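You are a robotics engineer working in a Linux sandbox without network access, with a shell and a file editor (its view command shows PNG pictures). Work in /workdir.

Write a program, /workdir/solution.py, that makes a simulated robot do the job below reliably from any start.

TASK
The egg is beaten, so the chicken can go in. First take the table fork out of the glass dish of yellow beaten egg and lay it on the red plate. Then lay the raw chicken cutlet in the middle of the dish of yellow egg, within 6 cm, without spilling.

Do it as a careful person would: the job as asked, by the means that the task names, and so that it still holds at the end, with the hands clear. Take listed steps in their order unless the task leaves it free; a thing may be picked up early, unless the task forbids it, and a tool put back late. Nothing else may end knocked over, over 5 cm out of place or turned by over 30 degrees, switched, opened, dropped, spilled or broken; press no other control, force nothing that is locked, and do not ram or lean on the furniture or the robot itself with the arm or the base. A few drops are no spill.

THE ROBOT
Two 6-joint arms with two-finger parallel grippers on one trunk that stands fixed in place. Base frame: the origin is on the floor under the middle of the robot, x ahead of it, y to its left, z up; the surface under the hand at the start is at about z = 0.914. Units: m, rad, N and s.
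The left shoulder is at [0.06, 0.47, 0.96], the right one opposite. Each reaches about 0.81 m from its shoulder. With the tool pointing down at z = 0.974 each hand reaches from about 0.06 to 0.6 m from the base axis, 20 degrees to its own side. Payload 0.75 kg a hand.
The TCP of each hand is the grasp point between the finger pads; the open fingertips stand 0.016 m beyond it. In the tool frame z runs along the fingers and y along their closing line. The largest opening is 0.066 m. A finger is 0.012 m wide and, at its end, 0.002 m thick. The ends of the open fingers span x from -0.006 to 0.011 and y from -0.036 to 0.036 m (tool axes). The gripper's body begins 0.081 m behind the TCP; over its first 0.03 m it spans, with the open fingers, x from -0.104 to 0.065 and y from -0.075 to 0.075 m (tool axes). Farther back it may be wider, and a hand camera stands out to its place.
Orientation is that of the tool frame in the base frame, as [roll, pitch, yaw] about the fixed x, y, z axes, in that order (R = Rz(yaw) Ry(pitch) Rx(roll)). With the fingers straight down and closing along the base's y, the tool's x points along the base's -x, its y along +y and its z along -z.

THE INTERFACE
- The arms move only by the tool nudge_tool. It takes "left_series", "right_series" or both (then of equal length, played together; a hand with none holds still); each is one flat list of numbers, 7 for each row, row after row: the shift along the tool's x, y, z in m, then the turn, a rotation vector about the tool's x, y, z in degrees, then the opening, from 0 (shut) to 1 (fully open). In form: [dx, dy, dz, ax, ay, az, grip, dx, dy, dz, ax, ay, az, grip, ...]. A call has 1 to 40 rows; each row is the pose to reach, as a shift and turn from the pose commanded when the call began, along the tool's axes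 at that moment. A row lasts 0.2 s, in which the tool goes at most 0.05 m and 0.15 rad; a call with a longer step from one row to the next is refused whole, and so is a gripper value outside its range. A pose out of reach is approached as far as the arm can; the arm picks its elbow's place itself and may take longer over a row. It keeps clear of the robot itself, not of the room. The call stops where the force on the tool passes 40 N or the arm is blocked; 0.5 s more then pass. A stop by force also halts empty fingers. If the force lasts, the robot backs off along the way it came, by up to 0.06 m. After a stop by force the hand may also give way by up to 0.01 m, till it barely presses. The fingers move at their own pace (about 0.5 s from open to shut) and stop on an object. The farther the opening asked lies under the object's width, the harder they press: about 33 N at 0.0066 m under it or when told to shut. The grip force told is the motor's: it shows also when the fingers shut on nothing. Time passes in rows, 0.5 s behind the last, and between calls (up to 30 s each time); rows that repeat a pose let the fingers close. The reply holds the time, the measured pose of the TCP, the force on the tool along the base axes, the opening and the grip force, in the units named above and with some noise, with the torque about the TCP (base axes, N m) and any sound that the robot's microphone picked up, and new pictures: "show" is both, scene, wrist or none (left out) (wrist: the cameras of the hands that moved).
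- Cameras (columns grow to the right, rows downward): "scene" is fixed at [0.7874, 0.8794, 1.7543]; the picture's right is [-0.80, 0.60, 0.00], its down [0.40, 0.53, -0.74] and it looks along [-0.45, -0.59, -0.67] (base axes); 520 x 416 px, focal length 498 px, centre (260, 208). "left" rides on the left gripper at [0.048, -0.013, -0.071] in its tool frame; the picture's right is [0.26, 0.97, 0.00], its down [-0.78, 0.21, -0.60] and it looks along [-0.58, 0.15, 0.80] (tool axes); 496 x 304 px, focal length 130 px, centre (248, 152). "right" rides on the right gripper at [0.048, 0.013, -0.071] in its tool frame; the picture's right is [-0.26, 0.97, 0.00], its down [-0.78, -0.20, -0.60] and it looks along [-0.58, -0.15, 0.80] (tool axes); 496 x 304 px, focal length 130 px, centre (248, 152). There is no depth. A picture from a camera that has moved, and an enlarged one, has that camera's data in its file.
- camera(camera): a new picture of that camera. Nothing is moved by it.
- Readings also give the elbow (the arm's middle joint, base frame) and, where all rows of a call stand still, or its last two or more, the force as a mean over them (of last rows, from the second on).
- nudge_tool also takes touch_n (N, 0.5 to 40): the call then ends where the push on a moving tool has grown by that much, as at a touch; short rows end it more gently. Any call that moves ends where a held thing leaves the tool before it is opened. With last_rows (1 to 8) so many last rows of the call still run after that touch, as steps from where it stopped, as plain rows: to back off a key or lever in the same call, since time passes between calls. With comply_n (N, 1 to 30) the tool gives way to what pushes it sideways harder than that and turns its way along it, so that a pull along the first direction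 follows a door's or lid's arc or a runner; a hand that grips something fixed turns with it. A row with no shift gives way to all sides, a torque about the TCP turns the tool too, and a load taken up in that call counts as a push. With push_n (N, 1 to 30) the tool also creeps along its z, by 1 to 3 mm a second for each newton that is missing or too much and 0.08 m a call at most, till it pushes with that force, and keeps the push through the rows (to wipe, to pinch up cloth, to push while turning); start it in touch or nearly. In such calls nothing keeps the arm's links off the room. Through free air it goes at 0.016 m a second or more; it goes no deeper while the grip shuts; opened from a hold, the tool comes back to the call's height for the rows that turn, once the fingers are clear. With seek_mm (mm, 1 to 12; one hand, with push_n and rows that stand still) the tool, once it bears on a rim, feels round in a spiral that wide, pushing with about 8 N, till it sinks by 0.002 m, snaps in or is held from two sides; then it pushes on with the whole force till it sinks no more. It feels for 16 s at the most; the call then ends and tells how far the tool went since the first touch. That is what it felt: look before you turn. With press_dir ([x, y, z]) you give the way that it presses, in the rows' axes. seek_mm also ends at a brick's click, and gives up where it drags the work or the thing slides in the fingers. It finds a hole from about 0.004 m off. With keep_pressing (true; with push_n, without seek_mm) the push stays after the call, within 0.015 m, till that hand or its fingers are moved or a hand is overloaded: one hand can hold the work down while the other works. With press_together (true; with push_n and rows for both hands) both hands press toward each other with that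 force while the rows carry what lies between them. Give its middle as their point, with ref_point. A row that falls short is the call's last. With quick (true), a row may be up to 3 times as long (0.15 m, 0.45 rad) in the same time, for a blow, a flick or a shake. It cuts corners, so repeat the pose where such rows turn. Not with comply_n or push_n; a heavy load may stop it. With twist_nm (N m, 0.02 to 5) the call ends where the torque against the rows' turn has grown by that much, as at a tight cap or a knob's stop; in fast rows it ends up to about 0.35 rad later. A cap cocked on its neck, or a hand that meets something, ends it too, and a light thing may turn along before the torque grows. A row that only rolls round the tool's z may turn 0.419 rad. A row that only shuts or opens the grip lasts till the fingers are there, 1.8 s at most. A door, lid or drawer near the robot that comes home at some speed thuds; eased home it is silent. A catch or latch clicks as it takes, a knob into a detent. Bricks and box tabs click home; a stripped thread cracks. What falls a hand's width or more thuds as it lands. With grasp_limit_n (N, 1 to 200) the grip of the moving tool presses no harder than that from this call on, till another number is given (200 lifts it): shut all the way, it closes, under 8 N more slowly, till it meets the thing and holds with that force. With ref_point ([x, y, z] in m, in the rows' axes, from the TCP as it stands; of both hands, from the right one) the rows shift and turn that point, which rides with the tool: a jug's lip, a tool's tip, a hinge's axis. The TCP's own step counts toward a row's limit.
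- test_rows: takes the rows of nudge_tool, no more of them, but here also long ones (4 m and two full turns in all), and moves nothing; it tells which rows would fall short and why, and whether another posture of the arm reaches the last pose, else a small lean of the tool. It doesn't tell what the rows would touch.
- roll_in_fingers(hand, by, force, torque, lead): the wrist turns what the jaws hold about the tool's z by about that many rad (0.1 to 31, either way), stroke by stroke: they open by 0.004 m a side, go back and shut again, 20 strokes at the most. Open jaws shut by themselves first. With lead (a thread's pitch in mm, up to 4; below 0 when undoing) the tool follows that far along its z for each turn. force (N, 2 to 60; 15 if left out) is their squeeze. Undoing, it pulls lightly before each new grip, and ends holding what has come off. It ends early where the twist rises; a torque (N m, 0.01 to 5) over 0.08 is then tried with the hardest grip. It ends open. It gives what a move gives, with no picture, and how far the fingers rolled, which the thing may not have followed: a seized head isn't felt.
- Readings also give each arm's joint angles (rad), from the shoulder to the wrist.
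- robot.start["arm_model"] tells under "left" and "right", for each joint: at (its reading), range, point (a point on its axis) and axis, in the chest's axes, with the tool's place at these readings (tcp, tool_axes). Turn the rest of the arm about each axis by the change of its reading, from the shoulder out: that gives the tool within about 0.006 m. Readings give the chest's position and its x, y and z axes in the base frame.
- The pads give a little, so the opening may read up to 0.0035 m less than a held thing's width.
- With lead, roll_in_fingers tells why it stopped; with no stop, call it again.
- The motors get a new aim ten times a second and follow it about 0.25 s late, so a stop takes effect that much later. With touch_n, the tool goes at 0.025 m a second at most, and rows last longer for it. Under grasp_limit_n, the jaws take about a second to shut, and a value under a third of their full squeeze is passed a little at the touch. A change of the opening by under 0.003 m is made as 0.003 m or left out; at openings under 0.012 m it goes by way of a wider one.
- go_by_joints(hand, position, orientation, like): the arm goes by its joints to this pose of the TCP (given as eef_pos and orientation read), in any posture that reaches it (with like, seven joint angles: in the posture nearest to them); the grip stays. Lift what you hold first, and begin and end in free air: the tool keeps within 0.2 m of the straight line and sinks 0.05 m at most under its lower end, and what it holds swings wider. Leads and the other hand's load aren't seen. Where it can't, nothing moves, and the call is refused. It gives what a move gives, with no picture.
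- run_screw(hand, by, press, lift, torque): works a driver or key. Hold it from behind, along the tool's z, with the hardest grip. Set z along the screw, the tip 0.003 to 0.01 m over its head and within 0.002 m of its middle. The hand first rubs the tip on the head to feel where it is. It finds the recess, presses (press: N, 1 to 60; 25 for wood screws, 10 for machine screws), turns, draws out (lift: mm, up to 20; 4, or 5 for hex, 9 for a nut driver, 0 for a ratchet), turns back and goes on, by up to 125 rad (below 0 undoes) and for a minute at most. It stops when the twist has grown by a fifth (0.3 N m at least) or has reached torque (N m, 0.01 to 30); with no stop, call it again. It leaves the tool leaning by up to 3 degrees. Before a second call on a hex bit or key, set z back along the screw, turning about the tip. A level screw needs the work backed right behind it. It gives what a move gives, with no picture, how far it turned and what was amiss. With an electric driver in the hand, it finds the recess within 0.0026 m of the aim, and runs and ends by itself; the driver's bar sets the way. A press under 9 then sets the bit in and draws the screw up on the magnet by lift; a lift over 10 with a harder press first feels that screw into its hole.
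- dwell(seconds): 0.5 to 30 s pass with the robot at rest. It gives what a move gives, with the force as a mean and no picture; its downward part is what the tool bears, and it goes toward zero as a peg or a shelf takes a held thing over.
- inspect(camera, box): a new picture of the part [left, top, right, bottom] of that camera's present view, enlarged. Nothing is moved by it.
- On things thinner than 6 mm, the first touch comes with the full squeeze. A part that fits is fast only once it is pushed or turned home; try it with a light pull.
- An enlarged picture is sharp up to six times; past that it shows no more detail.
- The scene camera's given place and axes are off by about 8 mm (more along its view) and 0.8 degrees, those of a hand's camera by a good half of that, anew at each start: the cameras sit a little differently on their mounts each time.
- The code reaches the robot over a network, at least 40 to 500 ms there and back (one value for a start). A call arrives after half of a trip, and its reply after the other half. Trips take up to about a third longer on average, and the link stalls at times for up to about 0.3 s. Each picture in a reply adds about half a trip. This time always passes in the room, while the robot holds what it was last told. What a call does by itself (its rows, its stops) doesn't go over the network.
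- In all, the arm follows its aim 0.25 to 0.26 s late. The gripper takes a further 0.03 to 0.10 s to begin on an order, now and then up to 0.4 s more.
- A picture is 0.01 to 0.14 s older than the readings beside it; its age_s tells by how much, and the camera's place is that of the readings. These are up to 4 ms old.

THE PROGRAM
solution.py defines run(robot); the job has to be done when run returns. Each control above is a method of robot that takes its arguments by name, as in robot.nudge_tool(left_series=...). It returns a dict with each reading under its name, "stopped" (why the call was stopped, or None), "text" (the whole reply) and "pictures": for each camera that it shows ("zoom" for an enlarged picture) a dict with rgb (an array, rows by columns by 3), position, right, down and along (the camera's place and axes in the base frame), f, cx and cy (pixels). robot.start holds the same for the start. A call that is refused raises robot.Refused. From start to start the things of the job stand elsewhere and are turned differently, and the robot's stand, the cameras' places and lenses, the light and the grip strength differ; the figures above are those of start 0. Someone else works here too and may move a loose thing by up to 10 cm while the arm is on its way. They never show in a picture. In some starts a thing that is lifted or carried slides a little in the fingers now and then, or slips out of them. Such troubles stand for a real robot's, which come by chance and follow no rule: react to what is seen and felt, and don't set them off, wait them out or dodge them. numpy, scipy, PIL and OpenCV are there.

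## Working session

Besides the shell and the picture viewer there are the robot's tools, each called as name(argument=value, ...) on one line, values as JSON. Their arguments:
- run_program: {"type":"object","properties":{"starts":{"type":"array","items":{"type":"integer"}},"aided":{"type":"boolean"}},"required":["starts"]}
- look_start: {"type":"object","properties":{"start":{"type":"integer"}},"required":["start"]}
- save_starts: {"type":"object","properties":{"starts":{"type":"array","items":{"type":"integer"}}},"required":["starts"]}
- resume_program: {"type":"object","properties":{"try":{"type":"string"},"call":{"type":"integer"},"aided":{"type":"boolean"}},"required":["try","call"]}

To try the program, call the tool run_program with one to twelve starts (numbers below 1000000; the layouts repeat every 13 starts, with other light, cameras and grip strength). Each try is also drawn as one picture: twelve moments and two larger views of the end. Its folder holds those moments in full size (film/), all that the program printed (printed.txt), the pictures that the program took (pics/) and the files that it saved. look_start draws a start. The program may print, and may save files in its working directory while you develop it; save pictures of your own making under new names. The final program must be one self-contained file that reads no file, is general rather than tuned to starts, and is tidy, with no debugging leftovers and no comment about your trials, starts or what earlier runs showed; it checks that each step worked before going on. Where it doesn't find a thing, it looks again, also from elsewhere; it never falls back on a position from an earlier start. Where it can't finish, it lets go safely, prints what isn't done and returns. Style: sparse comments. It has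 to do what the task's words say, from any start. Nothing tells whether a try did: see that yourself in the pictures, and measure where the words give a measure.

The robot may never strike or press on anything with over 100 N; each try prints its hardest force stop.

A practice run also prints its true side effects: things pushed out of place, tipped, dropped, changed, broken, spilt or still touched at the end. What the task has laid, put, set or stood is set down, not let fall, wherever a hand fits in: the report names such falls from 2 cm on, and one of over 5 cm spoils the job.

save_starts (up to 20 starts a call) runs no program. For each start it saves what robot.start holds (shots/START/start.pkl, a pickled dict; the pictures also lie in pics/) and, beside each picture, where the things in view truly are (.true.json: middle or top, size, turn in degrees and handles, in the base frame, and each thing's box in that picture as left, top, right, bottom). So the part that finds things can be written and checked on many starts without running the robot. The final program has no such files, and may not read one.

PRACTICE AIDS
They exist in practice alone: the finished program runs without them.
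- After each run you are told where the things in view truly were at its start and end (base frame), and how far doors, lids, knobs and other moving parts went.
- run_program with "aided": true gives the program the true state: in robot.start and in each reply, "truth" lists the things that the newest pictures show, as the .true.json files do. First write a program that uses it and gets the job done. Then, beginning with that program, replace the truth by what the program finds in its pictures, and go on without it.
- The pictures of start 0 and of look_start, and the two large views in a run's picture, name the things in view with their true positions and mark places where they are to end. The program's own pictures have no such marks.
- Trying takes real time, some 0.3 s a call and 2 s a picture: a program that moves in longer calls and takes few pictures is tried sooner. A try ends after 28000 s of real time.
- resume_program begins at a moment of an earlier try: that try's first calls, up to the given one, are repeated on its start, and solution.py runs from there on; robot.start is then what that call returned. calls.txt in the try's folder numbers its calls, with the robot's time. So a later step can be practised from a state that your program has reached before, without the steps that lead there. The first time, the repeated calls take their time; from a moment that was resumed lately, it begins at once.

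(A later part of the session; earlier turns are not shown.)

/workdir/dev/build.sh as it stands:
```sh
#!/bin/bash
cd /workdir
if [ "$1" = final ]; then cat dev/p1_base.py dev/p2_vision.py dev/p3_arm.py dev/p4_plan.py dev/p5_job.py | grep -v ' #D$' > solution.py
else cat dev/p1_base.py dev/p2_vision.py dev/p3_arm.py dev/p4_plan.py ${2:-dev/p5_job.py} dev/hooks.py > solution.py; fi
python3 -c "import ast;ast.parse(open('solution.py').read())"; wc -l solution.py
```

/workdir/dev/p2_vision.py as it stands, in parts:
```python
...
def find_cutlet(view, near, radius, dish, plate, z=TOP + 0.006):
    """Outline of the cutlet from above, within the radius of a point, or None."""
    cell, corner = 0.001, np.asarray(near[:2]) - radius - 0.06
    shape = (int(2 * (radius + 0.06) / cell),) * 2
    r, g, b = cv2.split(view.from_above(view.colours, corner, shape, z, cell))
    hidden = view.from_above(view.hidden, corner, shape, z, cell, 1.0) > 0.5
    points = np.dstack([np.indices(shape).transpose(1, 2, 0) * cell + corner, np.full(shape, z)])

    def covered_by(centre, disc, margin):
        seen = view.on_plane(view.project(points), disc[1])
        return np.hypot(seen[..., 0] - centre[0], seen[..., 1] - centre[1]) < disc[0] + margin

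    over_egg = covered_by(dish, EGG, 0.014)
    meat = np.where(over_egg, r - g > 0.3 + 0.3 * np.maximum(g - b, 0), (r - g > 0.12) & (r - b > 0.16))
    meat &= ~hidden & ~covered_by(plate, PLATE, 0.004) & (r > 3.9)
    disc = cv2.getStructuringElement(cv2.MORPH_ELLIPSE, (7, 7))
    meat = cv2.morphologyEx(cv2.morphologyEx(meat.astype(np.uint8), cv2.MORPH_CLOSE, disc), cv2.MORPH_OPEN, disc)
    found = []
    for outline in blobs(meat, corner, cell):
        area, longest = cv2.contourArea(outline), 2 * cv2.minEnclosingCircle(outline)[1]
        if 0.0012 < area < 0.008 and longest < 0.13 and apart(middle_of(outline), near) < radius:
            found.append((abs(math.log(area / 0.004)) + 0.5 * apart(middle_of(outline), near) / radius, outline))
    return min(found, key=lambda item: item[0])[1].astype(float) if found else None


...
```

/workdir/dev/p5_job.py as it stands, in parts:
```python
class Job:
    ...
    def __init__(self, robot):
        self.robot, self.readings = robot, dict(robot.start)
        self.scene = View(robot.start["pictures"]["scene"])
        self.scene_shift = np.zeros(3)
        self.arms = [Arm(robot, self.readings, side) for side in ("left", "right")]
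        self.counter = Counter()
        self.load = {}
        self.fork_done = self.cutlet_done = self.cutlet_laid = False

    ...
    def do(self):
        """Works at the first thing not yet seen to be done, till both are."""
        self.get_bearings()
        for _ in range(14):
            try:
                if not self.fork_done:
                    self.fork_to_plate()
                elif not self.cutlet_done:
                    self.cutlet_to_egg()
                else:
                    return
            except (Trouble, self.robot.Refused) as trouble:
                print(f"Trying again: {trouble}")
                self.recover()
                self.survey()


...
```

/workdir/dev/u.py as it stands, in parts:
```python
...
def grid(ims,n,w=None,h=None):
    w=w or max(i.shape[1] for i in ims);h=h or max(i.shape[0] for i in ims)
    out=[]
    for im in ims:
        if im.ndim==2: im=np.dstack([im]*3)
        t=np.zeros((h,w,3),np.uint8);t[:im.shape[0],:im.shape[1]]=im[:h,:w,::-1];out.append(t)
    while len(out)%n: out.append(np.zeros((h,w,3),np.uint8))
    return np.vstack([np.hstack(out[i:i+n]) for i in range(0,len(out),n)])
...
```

View /workdir/view/a.png

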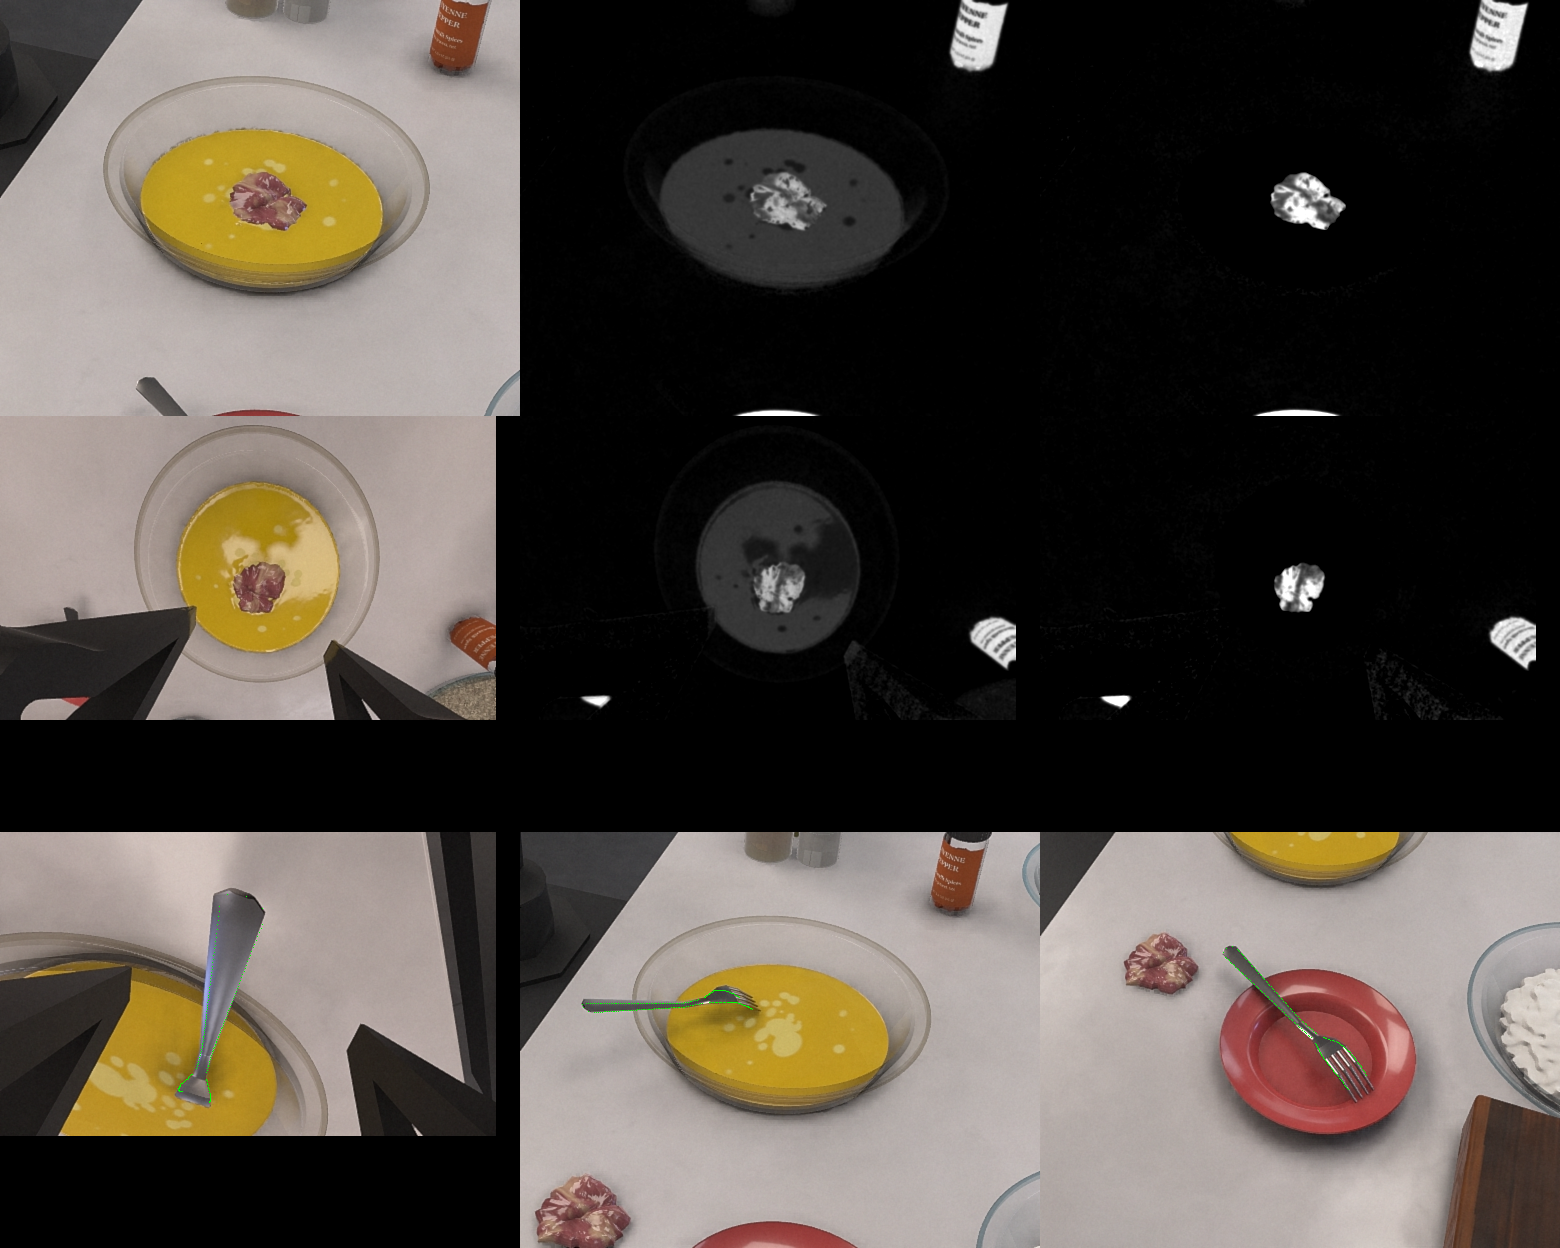

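```bash
cd /workdir && python3 - <<'E'
p=open('dev/p2_vision.py').read()
p=p.replace("np.where(over_egg, r - g > 0.3 + 0.3 * np.maximum(g - b, 0),","np.where(over_egg, r - g > 0.07 + 0.4 * np.maximum(g - b, 0),")
open('dev/p2_vision.py','w').write(p)
p=open('dev/p5_job.py').read()
p=p.replace("for _ in range(14):","for _ in range(9):")
open('dev/p5_job.py','w').write(p)
E
dev/build.sh
```

```text
1186 solution.py
```

run_program(starts=[0,1,2,3,4,5], aided=true)

```text
start 0: the program ran to its end; ended at 164 s after 83 calls; force stops 0; side effects: none; picture: runs/010_start0/film.png
truly, at the start (base frame, m): table fork middle [0.438, 0.202, 0.963], turned 165.0 degrees; red side plate middle [0.49, -0.17, 0.928], turned -107.0 degrees; chicken cutlet middle [0.357, -0.05, 0.921]; egg pie dish middle [0.367, 0.265, 0.94], turned -161.0 degrees; lid middle [0.354, 0.626, 1.109], turned -90.0 degrees; olive oil bottle middle [0.354, 0.626, 1.015], turned -90.0 degrees; nozzle cap middle [0.336, 0.552, 1.096], turned -80.0 degrees; nozzle cap middle [0.395, 0.56, 1.041], turned -80.0 degrees; oil squeeze bottle middle [0.336, 0.552, 1.0], turned -80.0 degrees; vinegar squeeze bottle middle [0.395, 0.56, 0.972], turned -80.0 degrees; cayenne jar lid middle [0.559, 0.516, 1.014], turned -38.0 degrees; cayenne pepper jar middle [0.559, 0.516, 0.966], turned -38.0 degrees
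truly, at the end (base frame, m): table fork middle [0.476, -0.147, 0.948], turned -60.0 degrees; red side plate middle [0.49, -0.17, 0.928], turned -107.0 degrees; chicken cutlet middle [0.369, 0.259, 0.926]; egg pie dish middle [0.367, 0.265, 0.94], turned -161.0 degrees; nozzle cap middle [0.336, 0.552, 1.096], turned -80.0 degrees; lid middle [0.354, 0.626, 1.109], turned -90.0 degrees; oil squeeze bottle middle [0.336, 0.552, 1.0], turned -80.0 degrees; nozzle cap middle [0.395, 0.56, 1.041], turned -80.0 degrees; olive oil bottle middle [0.354, 0.626, 1.015], turned -90.0 degrees; vinegar squeeze bottle middle [0.395, 0.56, 0.972], turned -80.0 degrees; cayenne jar lid middle [0.559, 0.516, 1.014], turned -38.0 degrees; cayenne pepper jar middle [0.559, 0.516, 0.966], turned -38.0 degrees
truly, parts that move: utensil unit top drawer slides from 0 (shut) to 460 (open) mm: 0 at the start, 0 to 0 on the way, 0 at the end
nce dish True dish_err [-1. -4.]
[19 35s] lay dish [0.2736 0.2614 0.9606 0.     0.3544 0.    ]
[21 40s] sight dish False dish_err [-1. -4.] tilt [ 2.3 -1. ] rise 1.6 mm 0.88
[22 40s] glance dish True dish_err [-2. -4.]
[25 44s] at lay [0.2001 0.2612 0.9932] [0.2016 0.2612 0.9931] | fork [0.285, 0.263, 0.964] -0.035 21 F [1.4, -1.3, 7.1]
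[31 58s] find_fork [ 0.3177  0.259   0.9516 -0.0205  0.2705 -0.0644] 0.64 | fork [0.319, 0.263, 0.953] -0.017 15
[31 58s] plan left 2.4 s -0.086 beta 45 flip 1
[33 69s] sight dish True dish_err [-7.  2.] tilt [ 0.8 -4. ] rise -2.6 mm 0.88
[33 69s] sight_fork [ 0.3143  0.2649  0.9522  0.0019  0.2652 -0.0928] 0.66 | fork [0.319, 0.263, 0.953] -0.017 15
[37 74s] at grasp [0.2319 0.2644 0.9814] [0.2323 0.2642 0.9797] | fork [0.319, 0.263, 0.953] -0.017 15 F [0.1, 0.0, 5.7]
[38 76s] shut 0.0 | fork [0.32, 0.263, 0.953] -0.017 15
Trying again: the fingers missed the fork
[44 91s] survey dish_err [ 5. 17.] plate_err [ 6. 10.] cutlet_err [-1. -4.]
[45 91s] find_fork [ 0.3198  0.2424  0.9551  0.1103  0.2909 -0.0768] 0.66 | fork [0.319, 0.243, 0.954] 0.122 15
[45 91s] plan left 1.4 s -0.085 beta 40 flip 0
[47 97s] sight dish True dish_err [-10.   1.] tilt [ 1.2 -1.9] rise -1.2 mm 0.88
[47 97s] sight_fork [ 0.3092  0.2428  0.9505  0.1508  0.2855 -0.071 ] 0.65 | fork [0.319, 0.243, 0.954] 0.122 15
[50 102s] at grasp [0.2289 0.2302 0.9821] [0.2289 0.2301 0.9809] | fork [0.319, 0.243, 0.954] 0.122 15 F [1.1, -0.7, 6.1]
[51 104s] shut 0.0152 | fork [0.32, 0.242, 0.954] 0.140 15
[52 106s] lay plate [ 0.4769 -0.1375  0.9466  5.4105  0.0404  0.    ]
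[55 113s] sight plate True plate_err [1. 3.] tilt [ 2.4 -1.2] rise 4.2 mm 0.88
[58 117s] at lay [ 0.4322 -0.0665  0.9595] [ 0.4326 -0.0668  0.9617] | fork [0.476, -0.148, 0.949] -1.065 1 F [-1.7, 2.8, 6.2]
[64 128s] find_fork [ 0.4738 -0.1522  0.9462  5.2591  0.0084 -0.0368] 0.64 | fork [0.476, -0.147, 0.948] -1.047 1
[65 128s] find_cutlet cutlet_err [-1. -3.]
[65 128s] cutlet plan 1.4 [-50.   0. -25.   0.]
[67 135s] sight_cutlet cutlet_err [ 1. -2.]
[67 135s] cutlet plan 1.1 [-50.   0. -25.   0.]
[70 139s] at cutlet [ 0.3484 -0.0448  0.9316] [ 0.3484 -0.0449  0.9362] | fork [0.476, -0.147, 0.948] -1.047 1 F [-2.5, -7.7, 15.5]
[72 145s] lifted 0.027
[74 148s] sight dish True dish_err [ 1. -3.] tilt [ 2.3 -1.3] rise -1.8 mm 0.88
[77 153s] at egg [0.3642 0.2665 0.9422] [0.3641 0.2665 0.9436] 0.027 | fork [0.476, -0.147, 0.948] -1.047 1 F [1.2, 0.3, 6.4]
[83 163s] find_cutlet cutlet_err [ -4. -10.]

start 1: the program ran to its end; ended at 346 s after 201 calls; force stops 0; side effects: none; picture: runs/010_start1/film.png
truly, at the start (base frame, m): table fork middle [0.412, 0.394, 0.963], turned -92.0 degrees; red side plate middle [0.499, 0.004, 0.928], turned -2.0 degrees; chicken cutlet middle [0.357, 0.0, 0.921]; egg pie dish middle [0.366, 0.312, 0.94], turned -58.0 degrees; nozzle cap middle [0.336, 0.602, 1.096], turned -80.0 degrees; nozzle cap middle [0.395, 0.61, 1.041], turned -80.0 degrees; oil squeeze bottle middle [0.336, 0.602, 1.0], turned -80.0 degrees; vinegar squeeze bottle middle [0.395, 0.61, 0.972], turned -80.0 degrees; cayenne jar lid middle [0.559, 0.566, 1.014], turned -38.0 degrees; lid middle [0.354, 0.676, 1.109], turned -90.0 degrees; cayenne pepper jar middle [0.559, 0.566, 0.966], turned -38.0 degrees; olive oil bottle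 middle [0.354, 0.676, 1.015], turned -90.0 degrees
truly, at the end (base frame, m): table fork middle [0.467, 0.022, 0.948], turned -48.0 degrees; red side plate middle [0.499, 0.004, 0.928], turned -2.0 degrees; chicken cutlet middle [0.357, 0.0, 0.921]; egg pie dish middle [0.366, 0.312, 0.94], turned -58.0 degrees; nozzle cap middle [0.336, 0.602, 1.096], turned -80.0 degrees; oil squeeze bottle middle [0.336, 0.602, 1.0], turned -80.0 degrees; lid middle [0.354, 0.676, 1.109], turned -90.0 degrees; nozzle cap middle [0.395, 0.61, 1.041], turned -80.0 degrees; olive oil bottle middle [0.354, 0.676, 1.015], turned -90.0 degrees; vinegar squeeze bottle middle [0.395, 0.61, 0.972], turned -80.0 degrees; cayenne jar lid middle [0.559, 0.566, 1.014], turned -38.0 degrees; cayenne pepper jar middle [0.559, 0.566, 0.966], turned -38.0 degrees
s now the measured one 
Trying again: the left arm was stopped: stopped in row 1 (left hand): the held thing left the tool; the commanded pose is now the measured one
[155 268s] survey dish_err [1. 1.] plate_err [-3.  0.] cutlet_err [-16.  28.]
[156 268s] find_fork [0.4569 0.057  0.9444 5.4354 0.164  0.0071] 0.66 | fork [0.467, 0.027, 0.947] -0.908 4
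[156 268s] plan left 0.2 s -0.083 beta 20 flip 0
[158 275s] sight plate True plate_err [0. 2.] tilt [-0.5 -0.9] rise 4.5 mm 0.90
[158 275s] sight_fork [0.4696 0.0281 0.9467 5.3648 0.0589 0.0087] 0.60 | fork [0.467, 0.027, 0.947] -0.908 4
[158 275s] plan left -0.8 s -0.083 beta 20 flip 0
[160 278s] sight plate True plate_err [1. 2.] tilt [-0.6 -0.9] rise 4.3 mm 0.90
[160 278s] sight_fork [0.4697 0.0288 0.9473 5.3629 0.0591 0.004 ] 0.59 | fork [0.467, 0.027, 0.947] -0.908 4
[165 286s] at grasp [0.4198 0.0944 0.9551] [0.4083 0.0849 0.9533] | fork [0.466, 0.027, 0.947] -0.873 3 F [-14.2, 15.1, -4.2]
[166 288s] shut 0.0134 | fork [0.454, 0.018, 0.949] -0.925 10
[167 290s] lay plate [0.4806 0.0291 0.9466 5.4105 0.0404 0.    ]
[170 292s] sight plate True plate_err [1. 2.] tilt [-0.6 -0.8] rise 5.1 mm 0.90
[173 296s] at lay [0.4278 0.0924 0.9547] [0.4279 0.0907 0.9544] | fork [0.478, 0.028, 0.95] -0.855 10 F [2.9, -3.8, 5.9]
[179 307s] find_fork [0.4654 0.061  0.9431 5.5    0.1497 0.037 ] 0.71 | fork [0.476, 0.027, 0.948] -0.855 2
[179 307s] plan left 0.2 s -0.083 beta 20 flip 0
[181 314s] sight plate False plate_err [1. 2.] tilt [-0.6 -0.8] rise 5.1 mm 0.90
[181 314s] sight_fork [ 0.4789  0.0283  0.9476  5.4143  0.0364 -0.0148] 0.55 | fork [0.476, 0.027, 0.948] -0.855 2
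[181 314s] plan left -0.8 s -0.083 beta 20 flip 0
[183 317s] sight plate True plate_err [1. 2.] tilt [-0.5 -0.9] rise 4.3 mm 0.90
[183 317s] sight_fork [0.4788 0.0295 0.948  5.4142 0.0533 0.0059] 0.58 | fork [0.476, 0.027, 0.948] -0.855 2
[188 324s] at grasp [0.4256 0.0925 0.9553] [0.4179 0.0844 0.9549] | fork [0.476, 0.027, 0.948] -0.838 2 F [-1.3, 1.8, 2.8]
[189 326s] shut 0.0146 | fork [0.469, 0.022, 0.948] -0.838 2
[190 328s] lay plate [0.4809 0.0295 0.9466 5.4105 0.0404 0.    ]
[192 330s] sight plate False plate_err [1. 2.] tilt [-0.5 -0.9] rise 4.3 mm 0.90
[193 330s] glance plate True plate_err [-1.  1.]
[196 334s] at lay [0.4253 0.0915 0.9547] [0.4167 0.0844 0.9548] | fork [0.466, 0.021, 0.948] -0.838 1 F [2.8, -3.4, 7.4]
Not done: the fork is not known to lie on the red plate.
Not done: the cutlet is not known to lie in the middle of the egg.

start 2: the program ran to its end; ended at 97 s after 49 calls; force stops 0; side effects: none; picture: runs/010_start2/film.png
truly, at the start (base frame, m): table fork middle [0.399, 0.265, 0.963], turned 146.0 degrees; red side plate middle [0.496, -0.026, 0.928], turned -143.0 degrees; chicken cutlet middle [0.357, 0.05, 0.921]; egg pie dish middle [0.353, 0.347, 0.94], turned -180.0 degrees; nozzle cap middle [0.336, 0.652, 1.096], turned -80.0 degrees; oil squeeze bottle middle [0.336, 0.652, 1.0], turned -80.0 degrees; nozzle cap middle [0.395, 0.66, 1.041], turned -80.0 degrees; vinegar squeeze bottle middle [0.395, 0.66, 0.972], turned -80.0 degrees; lid middle [0.354, 0.726, 1.109], turned -90.0 degrees
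truly, at the end (base frame, m): table fork middle [0.466, -0.001, 0.947], turned -35.0 degrees; red side plate middle [0.496, -0.026, 0.928], turned -143.0 degrees; chicken cutlet middle [0.356, 0.34, 0.927]; egg pie dish middle [0.353, 0.347, 0.94], turned 180.0 degrees; nozzle cap middle [0.336, 0.652, 1.096], turned -80.0 degrees; oil squeeze bottle middle [0.336, 0.652, 1.0], turned -80.0 degrees; nozzle cap middle [0.395, 0.66, 1.041], turned -80.0 degrees; lid middle [0.354, 0.726, 1.109], turned -90.0 degrees; vinegar squeeze bottle middle [0.395, 0.66, 0.972], turned -80.0 degrees; olive oil bottle middle [0.354, 0.726, 1.015], turned -90.0 degrees
[3 4s] survey dish_err [6. 9.] plate_err [ 5. 14.] cutlet_err [ 7. -3.]
[5 7s] sight dish True dish_err [-4. -9.] tilt [6.9 1.1] rise 1.3 mm 0.86
[7 10s] find_fork [0.3959 0.246  0.9633 2.5708 0.3693 0.1902] 0.65 | fork [0.399, 0.265, 0.963] 2.548 21
[7 10s] plan left 1.7 s -0.083 beta 20 flip 1
[9 16s] sight dish False dish_err [-4. -9.] tilt [6.9 1.1] rise 1.3 mm 0.86
[9 16s] sight_fork [0.4046 0.2582 0.9545 2.4856 0.4014 3.0613] 0.56 | fork [0.399, 0.265, 0.963] 2.548 21
[13 22s] at grasp [0.4609 0.2144 0.998 ] [0.4608 0.2149 0.9991] | fork [0.399, 0.265, 0.963] 2.548 21 F [17.2, -10.2, 2.9]
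[14 24s] shut 0.0144 | fork [0.399, 0.265, 0.963] 2.566 21
[15 26s] lay plate [ 0.4629 -0.0191  0.9466  5.9341  0.0404  0.    ]
[18 38s] sight plate True plate_err [-16. -13.] tilt [4.4 0.3] rise 1.2 mm 0.86
[21 42s] at lay [0.3834 0.0171 0.9641] [0.3836 0.0184 0.959 ] | fork [0.465, -0.012, 0.955] -0.454 10 F [-1.9, 2.0, 2.8]
[28 58s] find_fork [ 0.4547 -0.0328  0.9456  5.8222  0.0124 -0.0112] 0.61 | fork [0.464, -0.012, 0.947] -0.489 2
[29 58s] find_cutlet cutlet_err [ -3. -19.]
[29 58s] cutlet plan 0.2 [ -5.   0. -15.   0.]
[31 65s] sight_cutlet cutlet_err [ -9. -10.]
[31 65s] cutlet plan 0.6 [-55.   0. -10.   0.]
[33 69s] sight_cutlet cutlet_err [ -5. -18.]
[33 69s] cutlet plan 0.9 [-55.   0. -10.   0.]
[36 72s] at cutlet [0.3464 0.0376 0.9316] [0.3485 0.0356 0.9404] | fork [0.464, -0.012, 0.947] -0.489 2 F [4.7, -5.7, 16.7]
[38 78s] lifted 0.0302
[40 82s] sight dish True dish_err [  4. -14.] tilt [4.5 1. ] rise -6.2 mm 0.86
[43 86s] at egg [0.3557 0.3356 0.9409] [0.3569 0.3338 0.9408] 0.0202 | fork [0.466, -0.001, 0.947] -0.611 5 F [1.8, 1.2, 6.9]
[49 96s] find_cutlet cutlet_err [ -9. -22.]

start 3: the program ran to its end; ended at 200 s after 95 calls; force stops 0; side effects: fork was dropped, not set down; table fork was let fall 9 cm into its place; picture: runs/010_start3/film.png
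truly, at the start (base frame, m): table fork middle [0.39, 0.37, 0.963], turned -53.0 degrees; red side plate middle [0.511, -0.052, 0.928], turned -22.0 degrees; chicken cutlet middle [0.357, 0.0, 0.921]; egg pie dish middle [0.406, 0.277, 0.94], turned -19.0 degrees; nozzle cap middle [0.336, 0.602, 1.096], turned -80.0 degrees; nozzle cap middle [0.395, 0.61, 1.041], turned -80.0 degrees; oil squeeze bottle middle [0.336, 0.602, 1.0], turned -80.0 degrees; cayenne jar lid middle [0.56, 0.566, 1.014], turned -38.0 degrees; vinegar squeeze bottle middle [0.395, 0.61, 0.972], turned -80.0 degrees; cayenne pepper jar middle [0.56, 0.566, 0.966], turned -38.0 degrees; olive oil bottle middle [0.354, 0.676, 1.015], turned -90.0 degrees
truly, at the end (base frame, m): table fork middle [0.395, 0.257, 0.923], turned -34.0 degrees; red side plate middle [0.511, -0.052, 0.928], turned -22.0 degrees; chicken cutlet middle [0.357, 0.0, 0.921]; egg pie dish middle [0.406, 0.276, 0.94], turned -19.0 degrees; nozzle cap middle [0.336, 0.602, 1.096], turned -80.0 degrees; oil squeeze bottle middle [0.336, 0.602, 1.0], turned -80.0 degrees; nozzle cap middle [0.395, 0.61, 1.041], turned -80.0 degrees; olive oil bottle middle [0.354, 0.676, 1.015], turned -90.0 degrees; vinegar squeeze bottle middle [0.395, 0.61, 0.972], turned -80.0 degrees; cayenne jar lid middle [0.56, 0.566, 1.014], turned -38.0 degrees; cayenne pepper jar middle [0.56, 0.566, 0.966], turned -38.0 degrees
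truly, parts that move: utensil unit top drawer slides from 0 (shut) to 460 (open) mm: 0 at the start, 0 to 0 on the way, 0 at the end; kitchen tongs arm turns from 0 (shut) to 7 (open) degrees: -0 at the start, -0 to -0 on the way, -0 at the end; dial turns from 0 (shut) to 355 (open) degrees: 0 at the start, 0 to 0 on the way, 0 at the end
ork [0.395, 0.257, 0.923] -0.593 175
Trying again: no hand can take the fork and reach the plate
[65 134s] survey dish_err [11. -4.] plate_err [1. 6.] cutlet_err [-25.   5.]
[66 134s] find_fork [ 0.6358 -0.1809  0.9189  4.8001 -0.0707  3.0516] 0.40 | fork [0.395, 0.257, 0.923] -0.593 175
[68 140s] find_fork [ 0.6686 -0.3308  0.9186  4.7264 -0.0826  3.047 ] 0.54 | fork [0.395, 0.257, 0.923] -0.593 175
Trying again: no hand can take the fork and reach the plate
[70 145s] survey dish_err [11. -4.] plate_err [1. 6.] cutlet_err [-25.   5.]
[71 145s] find_fork [ 0.6347 -0.2193  0.9209  4.7846  0.0004 -0.0247] 0.43 | fork [0.395, 0.257, 0.923] -0.593 175
[73 150s] find_fork [ 0.6708 -0.3705  0.9182  1.5969 -0.0763  3.1178] 0.54 | fork [0.395, 0.257, 0.923] -0.593 175
Trying again: no hand can take the fork and reach the plate
[75 155s] survey dish_err [11. -4.] plate_err [1. 6.] cutlet_err [-25.   5.]
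[76 155s] find_fork [ 0.6348 -0.2317  0.9208  4.7795  0.0049  0.0316] 0.43 | fork [0.395, 0.257, 0.923] -0.593 175
[78 161s] find_fork [ 0.6719 -0.4305  0.9184  1.6083 -0.0713  3.2547] 0.51 | fork [0.395, 0.257, 0.923] -0.593 175
Trying again: no hand can take the fork and reach the plate
[80 166s] survey dish_err [11. -5.] plate_err [1. 6.] cutlet_err [-25.   5.]
[81 166s] find_fork [ 0.6327 -0.275   0.9208  4.7203 -0.0026  0.1652] 0.41 | fork [0.395, 0.257, 0.923] -0.593 175
[83 172s] find_fork [ 0.6742 -0.4811  0.9183  1.6041 -0.0766  3.2644] 0.52 | fork [0.395, 0.257, 0.923] -0.593 175
Trying again: no hand can take the fork and reach the plate
[85 178s] survey dish_err [11. -4.] plate_err [1. 6.] cutlet_err [-25.   5.]
[86 178s] find_fork [ 0.6474 -0.3292  0.9184  1.4989 -0.0752  3.2197] 0.29 | fork [0.395, 0.257, 0.923] -0.593 175
[88 183s] find_fork [ 0.6756 -0.5419  0.9183  1.6076 -0.0781  3.2793] 0.54 | fork [0.395, 0.257, 0.923] -0.593 175
Trying again: no hand can take the fork and reach the plate
[90 189s] survey dish_err [11. -4.] plate_err [1. 6.] cutlet_err [-25.   5.]
[91 189s] find_fork [ 0.6526 -0.6729  0.9207  0.      0.      0.    ] 0.25 | fork [0.395, 0.257, 0.923] -0.593 175
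[93 194s] find_fork [ 0.6749 -0.5233  0.9185  4.7228 -0.0799  3.0501] 0.51 | fork [0.395, 0.257, 0.923] -0.593 175
Trying again: no hand can take the fork and reach the plate
[95 199s] survey dish_err [11. -4.] plate_err [1. 6.] cutlet_err [-25.   5.]
Not done: the fork is not known to lie on the red plate.
Not done: the cutlet is not known to lie in the middle of the egg.

start 4: the program ran to its end; ended at 61 s after 37 calls; force stops 0; side effects: none; picture: runs/010_start4/film.png
truly, at the start (base frame, m): table fork middle [0.303, 0.27, 0.963], turned -10.0 degrees; red side plate middle [0.53, -0.151, 0.928], turned 95.0 degrees; chicken cutlet middle [0.357, 0.0, 0.921]; egg pie dish middle [0.378, 0.213, 0.94], turned 23.0 degrees
truly, at the end (base frame, m): table fork middle [0.381, 0.202, 0.927], turned -4.0 degrees; red side plate middle [0.53, -0.151, 0.928], turned 95.0 degrees; chicken cutlet middle [0.357, 0.0, 0.921]; egg pie dish middle [0.382, 0.207, 0.94], turned 26.0 degrees; nozzle cap middle [0.336, 0.602, 1.096], turned -80.0 degrees; oil squeeze bottle middle [0.336, 0.602, 1.0], turned -80.0 degrees; lid middle [0.354, 0.676, 1.109], turned -90.0 degrees; nozzle cap middle [0.395, 0.61, 1.041], turned -80.0 degrees; olive oil bottle middle [0.354, 0.676, 1.015], turned -90.0 degrees; vinegar squeeze bottle middle [0.395, 0.61, 0.972], turned -80.0 degrees; cayenne jar lid middle [0.559, 0.566, 1.014], turned -38.0 degrees; cayenne pepper jar middle [0.559, 0.566, 0.966], turned -38.0 degrees
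truly, parts that move: utensil unit top drawer slides from 0 (shut) to 460 (open) mm: 0 at the start, 0 to 0 on the way, 0 at the end
ht_fork [0.3312 0.2644 0.9476 6.1093 0.3258 3.1688] 0.50 | fork [0.303, 0.27, 0.963] -0.175 21
[14 25s] at grasp [0.2545 0.2778 0.9848] [0.2546 0.2772 0.9883] | fork [0.378, 0.207, 0.927] -0.105 1 F [-11.3, 3.5, 21.2]
[15 27s] shut 0.0 | fork [0.378, 0.209, 0.927] -0.140 1
Trying again: the fingers missed the fork
[21 37s] survey dish_err [15. -9.] plate_err [11.  3.] cutlet_err [12. -8.]
[22 37s] find_fork [ 0.4132  0.3518  0.9498  5.6528 -0.3011  0.1389] 0.56 | fork [0.381, 0.202, 0.927] -0.070 1
Trying again: no hand can take the fork and reach the plate
[23 37s] survey dish_err [14. -9.] plate_err [11.  3.] cutlet_err [12. -8.]
[24 37s] find_fork [ 0.4199  0.3497  0.95    5.6331 -0.2925  0.1209] 0.54 | fork [0.381, 0.202, 0.927] -0.070 1
Trying again: no hand can take the fork and reach the plate
[25 37s] survey dish_err [15. -9.] plate_err [11.  3.] cutlet_err [12. -8.]
[26 37s] find_fork [ 0.4236  0.3486  0.9499  5.6022 -0.2989  0.0744] 0.56 | fork [0.381, 0.202, 0.927] -0.070 1
Trying again: no hand can take the fork and reach the plate
[27 37s] survey dish_err [15. -9.] plate_err [11.  3.] cutlet_err [12. -8.]
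[28 37s] find_fork [ 0.4141  0.3516  0.9498  5.6533 -0.2964  0.1344] 0.58 | fork [0.381, 0.202, 0.927] -0.070 1
Trying again: no hand can take the fork and reach the plate
[29 37s] survey dish_err [15. -9.] plate_err [11.  3.] cutlet_err [12. -8.]
[30 37s] find_fork [ 0.4143  0.3521  0.9494  5.6524 -0.2946  0.1297] 0.58 | fork [0.381, 0.202, 0.927] -0.070 1
Trying again: no hand can take the fork and reach the plate
[31 37s] survey dish_err [15. -9.] plate_err [11.  3.] cutlet_err [12. -8.]
[32 37s] find_fork [ 0.4144  0.3514  0.9498  5.6535 -0.2971  0.1413] 0.58 | fork [0.381, 0.202, 0.927] -0.070 1
Trying again: no hand can take the fork and reach the plate
[33 37s] survey dish_err [15. -9.] plate_err [11.  3.] cutlet_err [12. -8.]
[34 37s] find_fork [ 0.4139  0.3523  0.9492  5.6533 -0.2967  0.1324] 0.58 | fork [0.381, 0.202, 0.927] -0.070 1
Trying again: no hand can take the fork and reach the plate
[35 37s] survey dish_err [15. -9.] plate_err [11.  3.] cutlet_err [12. -8.]
[36 37s] find_fork [ 0.4141  0.352   0.9495  5.6517 -0.2981  0.139 ] 0.59 | fork [0.381, 0.202, 0.927] -0.070 1
Trying again: no hand can take the fork and reach the plate
[37 37s] survey dish_err [15. -9.] plate_err [11.  3.] cutlet_err [12. -8.]
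Not done: the fork is not known to lie on the red plate.
Not done: the cutlet is not known to lie in the middle of the egg.

start 5: the program ran to its end; ended at 154 s after 51 calls; force stops 0; side effects: none; picture: runs/010_start5/film.png
truly, at the start (base frame, m): table fork middle [0.524, 0.251, 0.963], turned 175.0 degrees; red side plate middle [0.523, -0.074, 0.928], turned -127.0 degrees; chicken cutlet middle [0.407, 0.0, 0.921]; egg pie dish middle [0.444, 0.301, 0.94], turned -151.0 degrees; lid middle [0.404, 0.676, 1.109], turned -90.0 degrees; olive oil bottle middle [0.404, 0.676, 1.015], turned -90.0 degrees; nozzle cap middle [0.386, 0.602, 1.096], turned -80.0 degrees; oil squeeze bottle middle [0.386, 0.602, 1.0], turned -80.0 degrees; nozzle cap middle [0.445, 0.61, 1.041], turned -80.0 degrees; vinegar squeeze bottle middle [0.445, 0.61, 0.972], turned -80.0 degrees; cayenne jar lid middle [0.61, 0.566, 1.014], turned -38.0 degrees; cayenne pepper jar middle [0.61, 0.566, 0.966], turned -38.0 degrees
truly, at the end (base frame, m): table fork middle [0.524, 0.251, 0.963], turned 175.0 degrees; red side plate middle [0.523, -0.074, 0.928], turned -127.0 degrees; chicken cutlet middle [0.407, 0.0, 0.921]; egg pie dish middle [0.444, 0.301, 0.94], turned -151.0 degrees; nozzle cap middle [0.386, 0.602, 1.096], turned -80.0 degrees; oil squeeze bottle middle [0.386, 0.602, 1.0], turned -80.0 degrees; lid middle [0.404, 0.676, 1.109], turned -90.0 degrees; nozzle cap middle [0.445, 0.61, 1.041], turned -80.0 degrees; olive oil bottle middle [0.404, 0.676, 1.015], turned -90.0 degrees; vinegar squeeze bottle middle [0.445, 0.61, 0.972], turned -80.0 degrees; cayenne jar lid middle [0.61, 0.566, 1.014], turned -38.0 degrees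; cayenne pepper jar middle [0.61, 0.566, 0.966], turned -38.0 degrees
truly, parts that move: utensil unit top drawer slides from 0 (shut) to 460 (open) mm: 0 at the start, 0 to 0 on the way, 0 at the end
] find_fork [ 0.3506  0.2604  0.9687  4.7201 -0.0836  3.2918] 0.53 | fork [0.524, 0.251, 0.963] 3.054 21
[27 74s] plan left 3.0 s -0.085 beta 40 flip 1
[29 83s] sight dish True dish_err [3. 8.] tilt [-0.8 -1. ] rise 2.2 mm 0.90
[29 83s] sight_fork [ 0.3206  0.2492  0.9567  4.9309  0.3534 -0.0587] 0.37 | fork [0.524, 0.251, 0.963] 3.054 21
Trying again: the fork is no longer where it was
[31 90s] survey dish_err [ 4. -0.] plate_err [ 26. -16.] cutlet_err [ 28. -23.]
[32 90s] find_fork [ 0.3504  0.258   0.9684  4.7361 -0.0984  3.3206] 0.52 | fork [0.524, 0.251, 0.963] 3.054 21
[32 90s] plan left 3.2 s -0.026 beta 45 flip 0
[34 98s] sight dish True dish_err [0. 3.] tilt [-0.9 -1. ] rise 1.7 mm 0.90
[34 98s] sight_fork [ 0.3098  0.2741  0.9633  4.7979 -0.016   3.0422] 0.41 | fork [0.524, 0.251, 0.963] 3.054 21
Trying again: the fork is no longer where it was
[36 106s] survey dish_err [4. 0.] plate_err [ 26. -16.] cutlet_err [ 28. -23.]
[37 106s] find_fork [ 0.3504  0.2574  0.9681  4.7491 -0.1122  3.3207] 0.53 | fork [0.524, 0.251, 0.963] 3.054 21
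[37 106s] plan left 3.4 s -0.026 beta 45 flip 0
[39 114s] sight dish True dish_err [0. 4.] tilt [-0.8 -1.1] rise 1.6 mm 0.90
[39 114s] sight_fork [0.3135 0.2327 0.9531 4.7935 0.3095 0.0722] 0.33 | fork [0.524, 0.251, 0.963] 3.054 21
Trying again: the fork is no longer where it was
[41 122s] survey dish_err [5. 0.] plate_err [ 26. -16.] cutlet_err [ 28. -23.]
[42 122s] find_fork [ 0.3508  0.2569  0.9687  4.7509 -0.1165  3.3013] 0.52 | fork [0.524, 0.251, 0.963] 3.054 21
[42 122s] plan left 3.2 s -0.026 beta 45 flip 0
[44 130s] sight dish True dish_err [0. 5.] tilt [-0.8 -1.1] rise 1.4 mm 0.90
[44 130s] sight_fork [0.3243 0.236  0.9625 4.9422 0.1931 3.2946] 0.35 | fork [0.524, 0.251, 0.963] 3.054 21
Trying again: the fork is no longer where it was
[46 138s] survey dish_err [4. 0.] plate_err [ 26. -16.] cutlet_err [ 28. -23.]
[47 138s] find_fork [ 0.3505  0.2574  0.9681  4.7495 -0.1115  3.3157] 0.53 | fork [0.524, 0.251, 0.963] 3.054 21
[47 138s] plan left 3.4 s -0.026 beta 45 flip 0
[49 146s] sight dish True dish_err [0. 4.] tilt [-0.8 -1.2] rise 1.1 mm 0.90
[49 146s] sight_fork [ 0.3078  0.2805  0.9633  4.8093 -0.0167  3.0947] 0.43 | fork [0.524, 0.251, 0.963] 3.054 21
Trying again: the fork is no longer where it was
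[51 154s] survey dish_err [ 5. -0.] plate_err [ 26. -16.] cutlet_err [ 28. -23.]
Not done: the fork is not known to lie on the red plate.
Not done: the cutlet is not known to lie in the middle of the egg.
```

```bash
cd /workdir && cat > dev/show.py <<'E'
import sys;sys.path.insert(0,'dev')
from u import *
import glob
r=sys.argv[1].split(':');run=glob.glob(f'runs/{int(r[0]):03d}_start{r[1] if len(r)>1 else "*"}')[0]
n=int(sys.argv[2]);sc=float(sys.argv[3]);sel=[int(a) for a in sys.argv[4:]]
L=pickle.load(open(run+'/log.pkl','rb'));ims=[]
for k,name,a,d in L:
    if sel and not(k in sel and sel[0]>0 or (sel[0]<0 and -sel[0]<=k<=(sel[1] if len(sel)>1 else 9999))): continue
    for c,p in (d.get('pictures') or {}).items():
        im=cv2.resize(p['rgb'],None,fx=sc,fy=sc,interpolation=cv2.INTER_AREA);cv2.putText(im,f"{k} {a.get('camera','')}",(3,14),0,.5,(0,255,0),1);ims.append(im)
cv2.imwrite('view/a.png',grid(ims,n))
E
head -14 runs/010_start0/printed.txt | cut -c1-170; echo; head -16 runs/010_start3/printed.txt| cut -c1-170; echo; head -9 runs/010_start4/printed.txt| cut -c1-170; echo; head -8 runs/010_start5/printed.txt| cut -c1-170;  echo; head -24 runs/010_start1/printed.txt| cut -c1-170
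python3 dev/show.py 10:0 4 0.7 -5 50; cp view/a.png view/b.png;python3 dev/show.py 10:4 4 0.7 -5 22
```

```text
[3 6s] survey dish_err [0. 5.] plate_err [ 7. 18.] cutlet_err [1. 4.]
[5 10s] sight dish True dish_err [-1. -3.] tilt [ 2.3 -1. ] rise 1.6 mm 0.88
[7 13s] find_fork [0.437  0.1959 0.9612 2.9034 0.3574 0.1611] 0.69 | fork [0.438, 0.202, 0.963] 2.880 21
[7 13s] plan left 6.2 s -0.079 beta -5 flip 1
[9 19s] sight dish False dish_err [-1. -3.] tilt [ 2.3 -1. ] rise 1.6 mm 0.88
[9 19s] sight_fork [ 0.4383  0.1999  0.9614  2.9075  0.3617 -0.035 ] 0.50 | fork [0.438, 0.202, 0.963] 2.880 21
[14 26s] at grasp [0.5094 0.1831 0.9925] [0.5092 0.182  0.9876] | fork [0.438, 0.202, 0.963] 2.880 21 F [4.4, -4.2, 3.3]
[15 28s] shut 0.0127 | fork [0.437, 0.203, 0.963] 2.862 21
[16 30s] lay dish [0.3198 0.182  0.9606 1.0472 0.3544 0.    ]
[18 35s] sight dish False dish_err [-1. -3.] tilt [ 2.3 -1. ] rise 1.6 mm 0.88
[19 35s] glance dish True dish_err [-1. -4.]
[19 35s] lay dish [0.2736 0.2614 0.9606 0.     0.3544 0.    ]
[21 40s] sight dish False dish_err [-1. -4.] tilt [ 2.3 -1. ] rise 1.6 mm 0.88
[22 40s] glance dish True dish_err [-2. -4.]

[3 6s] survey dish_err [9. 1.] plate_err [6. 2.] cutlet_err [-20.   1.]
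[5 9s] sight dish True dish_err [4. 5.] tilt [-2.6 -0.6] rise 2.5 mm 0.90
[7 11s] find_fork [0.3683 0.382  0.9656 5.3173 0.4107 0.0439] 0.67 | fork [0.39, 0.37, 0.963] -0.925 21
[7 11s] plan left 1.7 s -0.024 beta 30 flip 0
[9 17s] sight dish True dish_err [1. 2.] tilt [-3.2 -1.6] rise 1.7 mm 0.90
[9 17s] sight_fork [0.3905 0.3731 0.9624 5.3636 0.3508 0.1476] 0.71 | fork [0.39, 0.37, 0.963] -0.925 21
[12 21s] at grasp [0.3779 0.3904 0.9818] [0.3796 0.3903 0.9826] | fork [0.39, 0.37, 0.963] -0.925 21 F [2.0, 0.3, 6.5]
[13 23s] shut 0.0094 | fork [0.391, 0.371, 0.963] -0.942 22
[14 25s] lay plate [ 0.4931 -0.0235  0.9466  5.4105  0.0404  0.    ]
  [15] l 18 [0.4248, 0.2135, 1.0221] [0.5, 0.2, -0.3] 0.0 16.3 stopped in row 9 (left hand): the held thing left the tool; the commanded pose is now the measured one 
Trying again: the left arm was stopped: stopped in row 9 (left hand): the held thing left the tool; the commanded pose is now the measured one
[21 37s] survey dish_err [ 9. -3.] plate_err [1. 6.] cutlet_err [-25.   5.]
[22 37s] find_fork [ 0.5235  0.2412  0.9678  5.0821 -0.432   0.0311] 0.45 | fork [0.395, 0.257, 0.923] -0.593 175
[24 43s] find_fork [ 0.5421  0.1824  0.918   3.9963 -0.0804  3.1143] 0.41 | fork [0.395, 0.257, 0.923] -0.593 175
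[26 48s] find_fork [0.3148 0.1695 0.9619 2.9287 0.4177 0.0003] 0.46 | fork [0.395, 0.257, 0.923] -0.593 175
[27 48s] find_fork [ 0.5082  0.2165  0.9646  0.4268 -0.3981  0.0189] 0.41 | fork [0.395, 0.257, 0.923] -0.593 175

[3 6s] survey dish_err [ -8. -17.] plate_err [ -1. -13.] cutlet_err [ -0. -24.]
[5 9s] sight dish True dish_err [ 3. -0.] tilt [-1.7  1.8] rise 2.4 mm 0.90
[7 12s] find_fork [0.317  0.2613 0.9565 6.0624 0.312  0.077 ] 0.65 | fork [0.303, 0.27, 0.963] -0.175 21
[7 12s] plan left 1.6 s -0.086 beta 45 flip 0
[9 20s] sight dish True dish_err [-0. -1.] tilt [-0.5  4.2] rise 5.0 mm 0.90
[9 20s] sight_fork [0.3312 0.2644 0.9476 6.1093 0.3258 3.1688] 0.50 | fork [0.303, 0.27, 0.963] -0.175 21
[14 25s] at grasp [0.2545 0.2778 0.9848] [0.2546 0.2772 0.9883] | fork [0.378, 0.207, 0.927] -0.105 1 F [-11.3, 3.5, 21.2]
[15 27s] shut 0.0 | fork [0.378, 0.209, 0.927] -0.140 1
Trying again: the fingers missed the fork

[3 6s] survey dish_err [-20.   4.] plate_err [  2. -12.] cutlet_err [  4. -19.]
[5 9s] sight dish True dish_err [4. 0.] tilt [1.1 1.6] rise 0.9 mm 0.90
[7 12s] find_fork [ 0.3503  0.2583  0.9682  4.7473 -0.1162  3.3124] 0.55 | fork [0.524, 0.251, 0.963] 3.054 21
[7 12s] plan left 3.4 s -0.026 beta 45 flip 0
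[9 20s] sight dish True dish_err [-1. 11.] tilt [ 0.6 -1.2] rise 0.8 mm 0.90
[9 20s] sight_fork [ 0.3079  0.2854  0.963   4.822  -0.0204  3.1357] 0.43 | fork [0.524, 0.251, 0.963] 3.054 21
Trying again: the fork is no longer where it was
[11 27s] survey dish_err [4. 0.] plate_err [ 26. -16.] cutlet_err [ 28. -23.]

[3 4s] survey dish_err [  4. -21.] plate_err [ -2. -22.] cutlet_err [-15.   6.]
[5 7s] sight dish True dish_err [3. 2.] tilt [-0.3 -1.6] rise 0.2 mm 0.90
[7 11s] find_fork [0.4315 0.2271 0.9548 1.378  0.4071 3.154 ] 0.43 | fork [0.412, 0.394, 0.963] -1.606 21
[9 15s] find_fork [ 0.418   0.3928  0.9607  4.675   0.3592 -0.0391] 0.67 | fork [0.412, 0.394, 0.963] -1.606 21
[9 15s] plan left 0.5 s -0.081 beta 10 flip 0
[11 22s] sight dish False dish_err [3. 2.] tilt [-0.3 -1.6] rise 0.2 mm 0.90
[11 22s] sight_fork [0.4095 0.3926 0.9605 4.6482 0.3563 0.0702] 0.61 | fork [0.412, 0.394, 0.963] -1.606 21
[15 27s] at grasp [0.4146 0.4676 0.9919] [0.4157 0.4682 0.9927] | fork [0.412, 0.394, 0.963] -1.606 21 F [15.2, -2.0, 3.9]
[16 29s] shut 0.0146 | fork [0.412, 0.394, 0.963] -1.606 21
[17 31s] lay plate [0.4814 0.0304 0.9466 5.236  0.0404 0.    ]
[19 36s] sight plate False plate_err [-3.  0.] tilt [-0.3 -1.6] rise 0.2 mm 0.90
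[20 36s] glance plate True plate_err [-1.  2.]
[23 40s] at lay [0.4267 0.0913 0.9551] [0.4272 0.0921 0.9527] | fork [0.476, 0.028, 0.949] -0.855 5 F [20.2, -18.9, 4.5]
[29 51s] find_fork [0.4647 0.0623 0.943  5.4871 0.1391 0.059 ] 0.71 | fork [0.476, 0.028, 0.947] -0.855 2
[29 51s] plan left 0.2 s -0.083 beta 20 flip 0
[31 58s] sight plate True plate_err [-1.  2.] tilt [-0.8 -1.3] rise 2.2 mm 0.90
[31 58s] sight_fork [0.4777 0.0296 0.9479 5.4088 0.046  0.0556] 0.64 | fork [0.476, 0.028, 0.947] -0.855 2
[31 58s] plan left -0.8 s -0.083 beta 20 flip 0
[33 60s] sight plate True plate_err [0. 3.] tilt [-0.7 -1.1] rise 2.8 mm 0.90
[33 60s] sight_fork [0.4778 0.0308 0.9488 5.4053 0.0545 0.0347] 0.62 | fork [0.476, 0.028, 0.947] -0.855 2
[37 66s] at grasp [0.4252 0.0943 0.9561] [0.4259 0.0929 0.9567] | fork [0.476, 0.028, 0.947] -0.855 2 F [3.5, -2.5, 7.5]
[38 68s] shut 0.0146 | fork [0.476, 0.028, 0.948] -0.855 2
[39 70s] lay plate [0.4802 0.0299 0.9466 5.4105 0.0404 0.    ]
[42 73s] sight plate False plate_err [0. 3.] tilt [-0.7 -1.1] rise 2.8 mm 0.90
```

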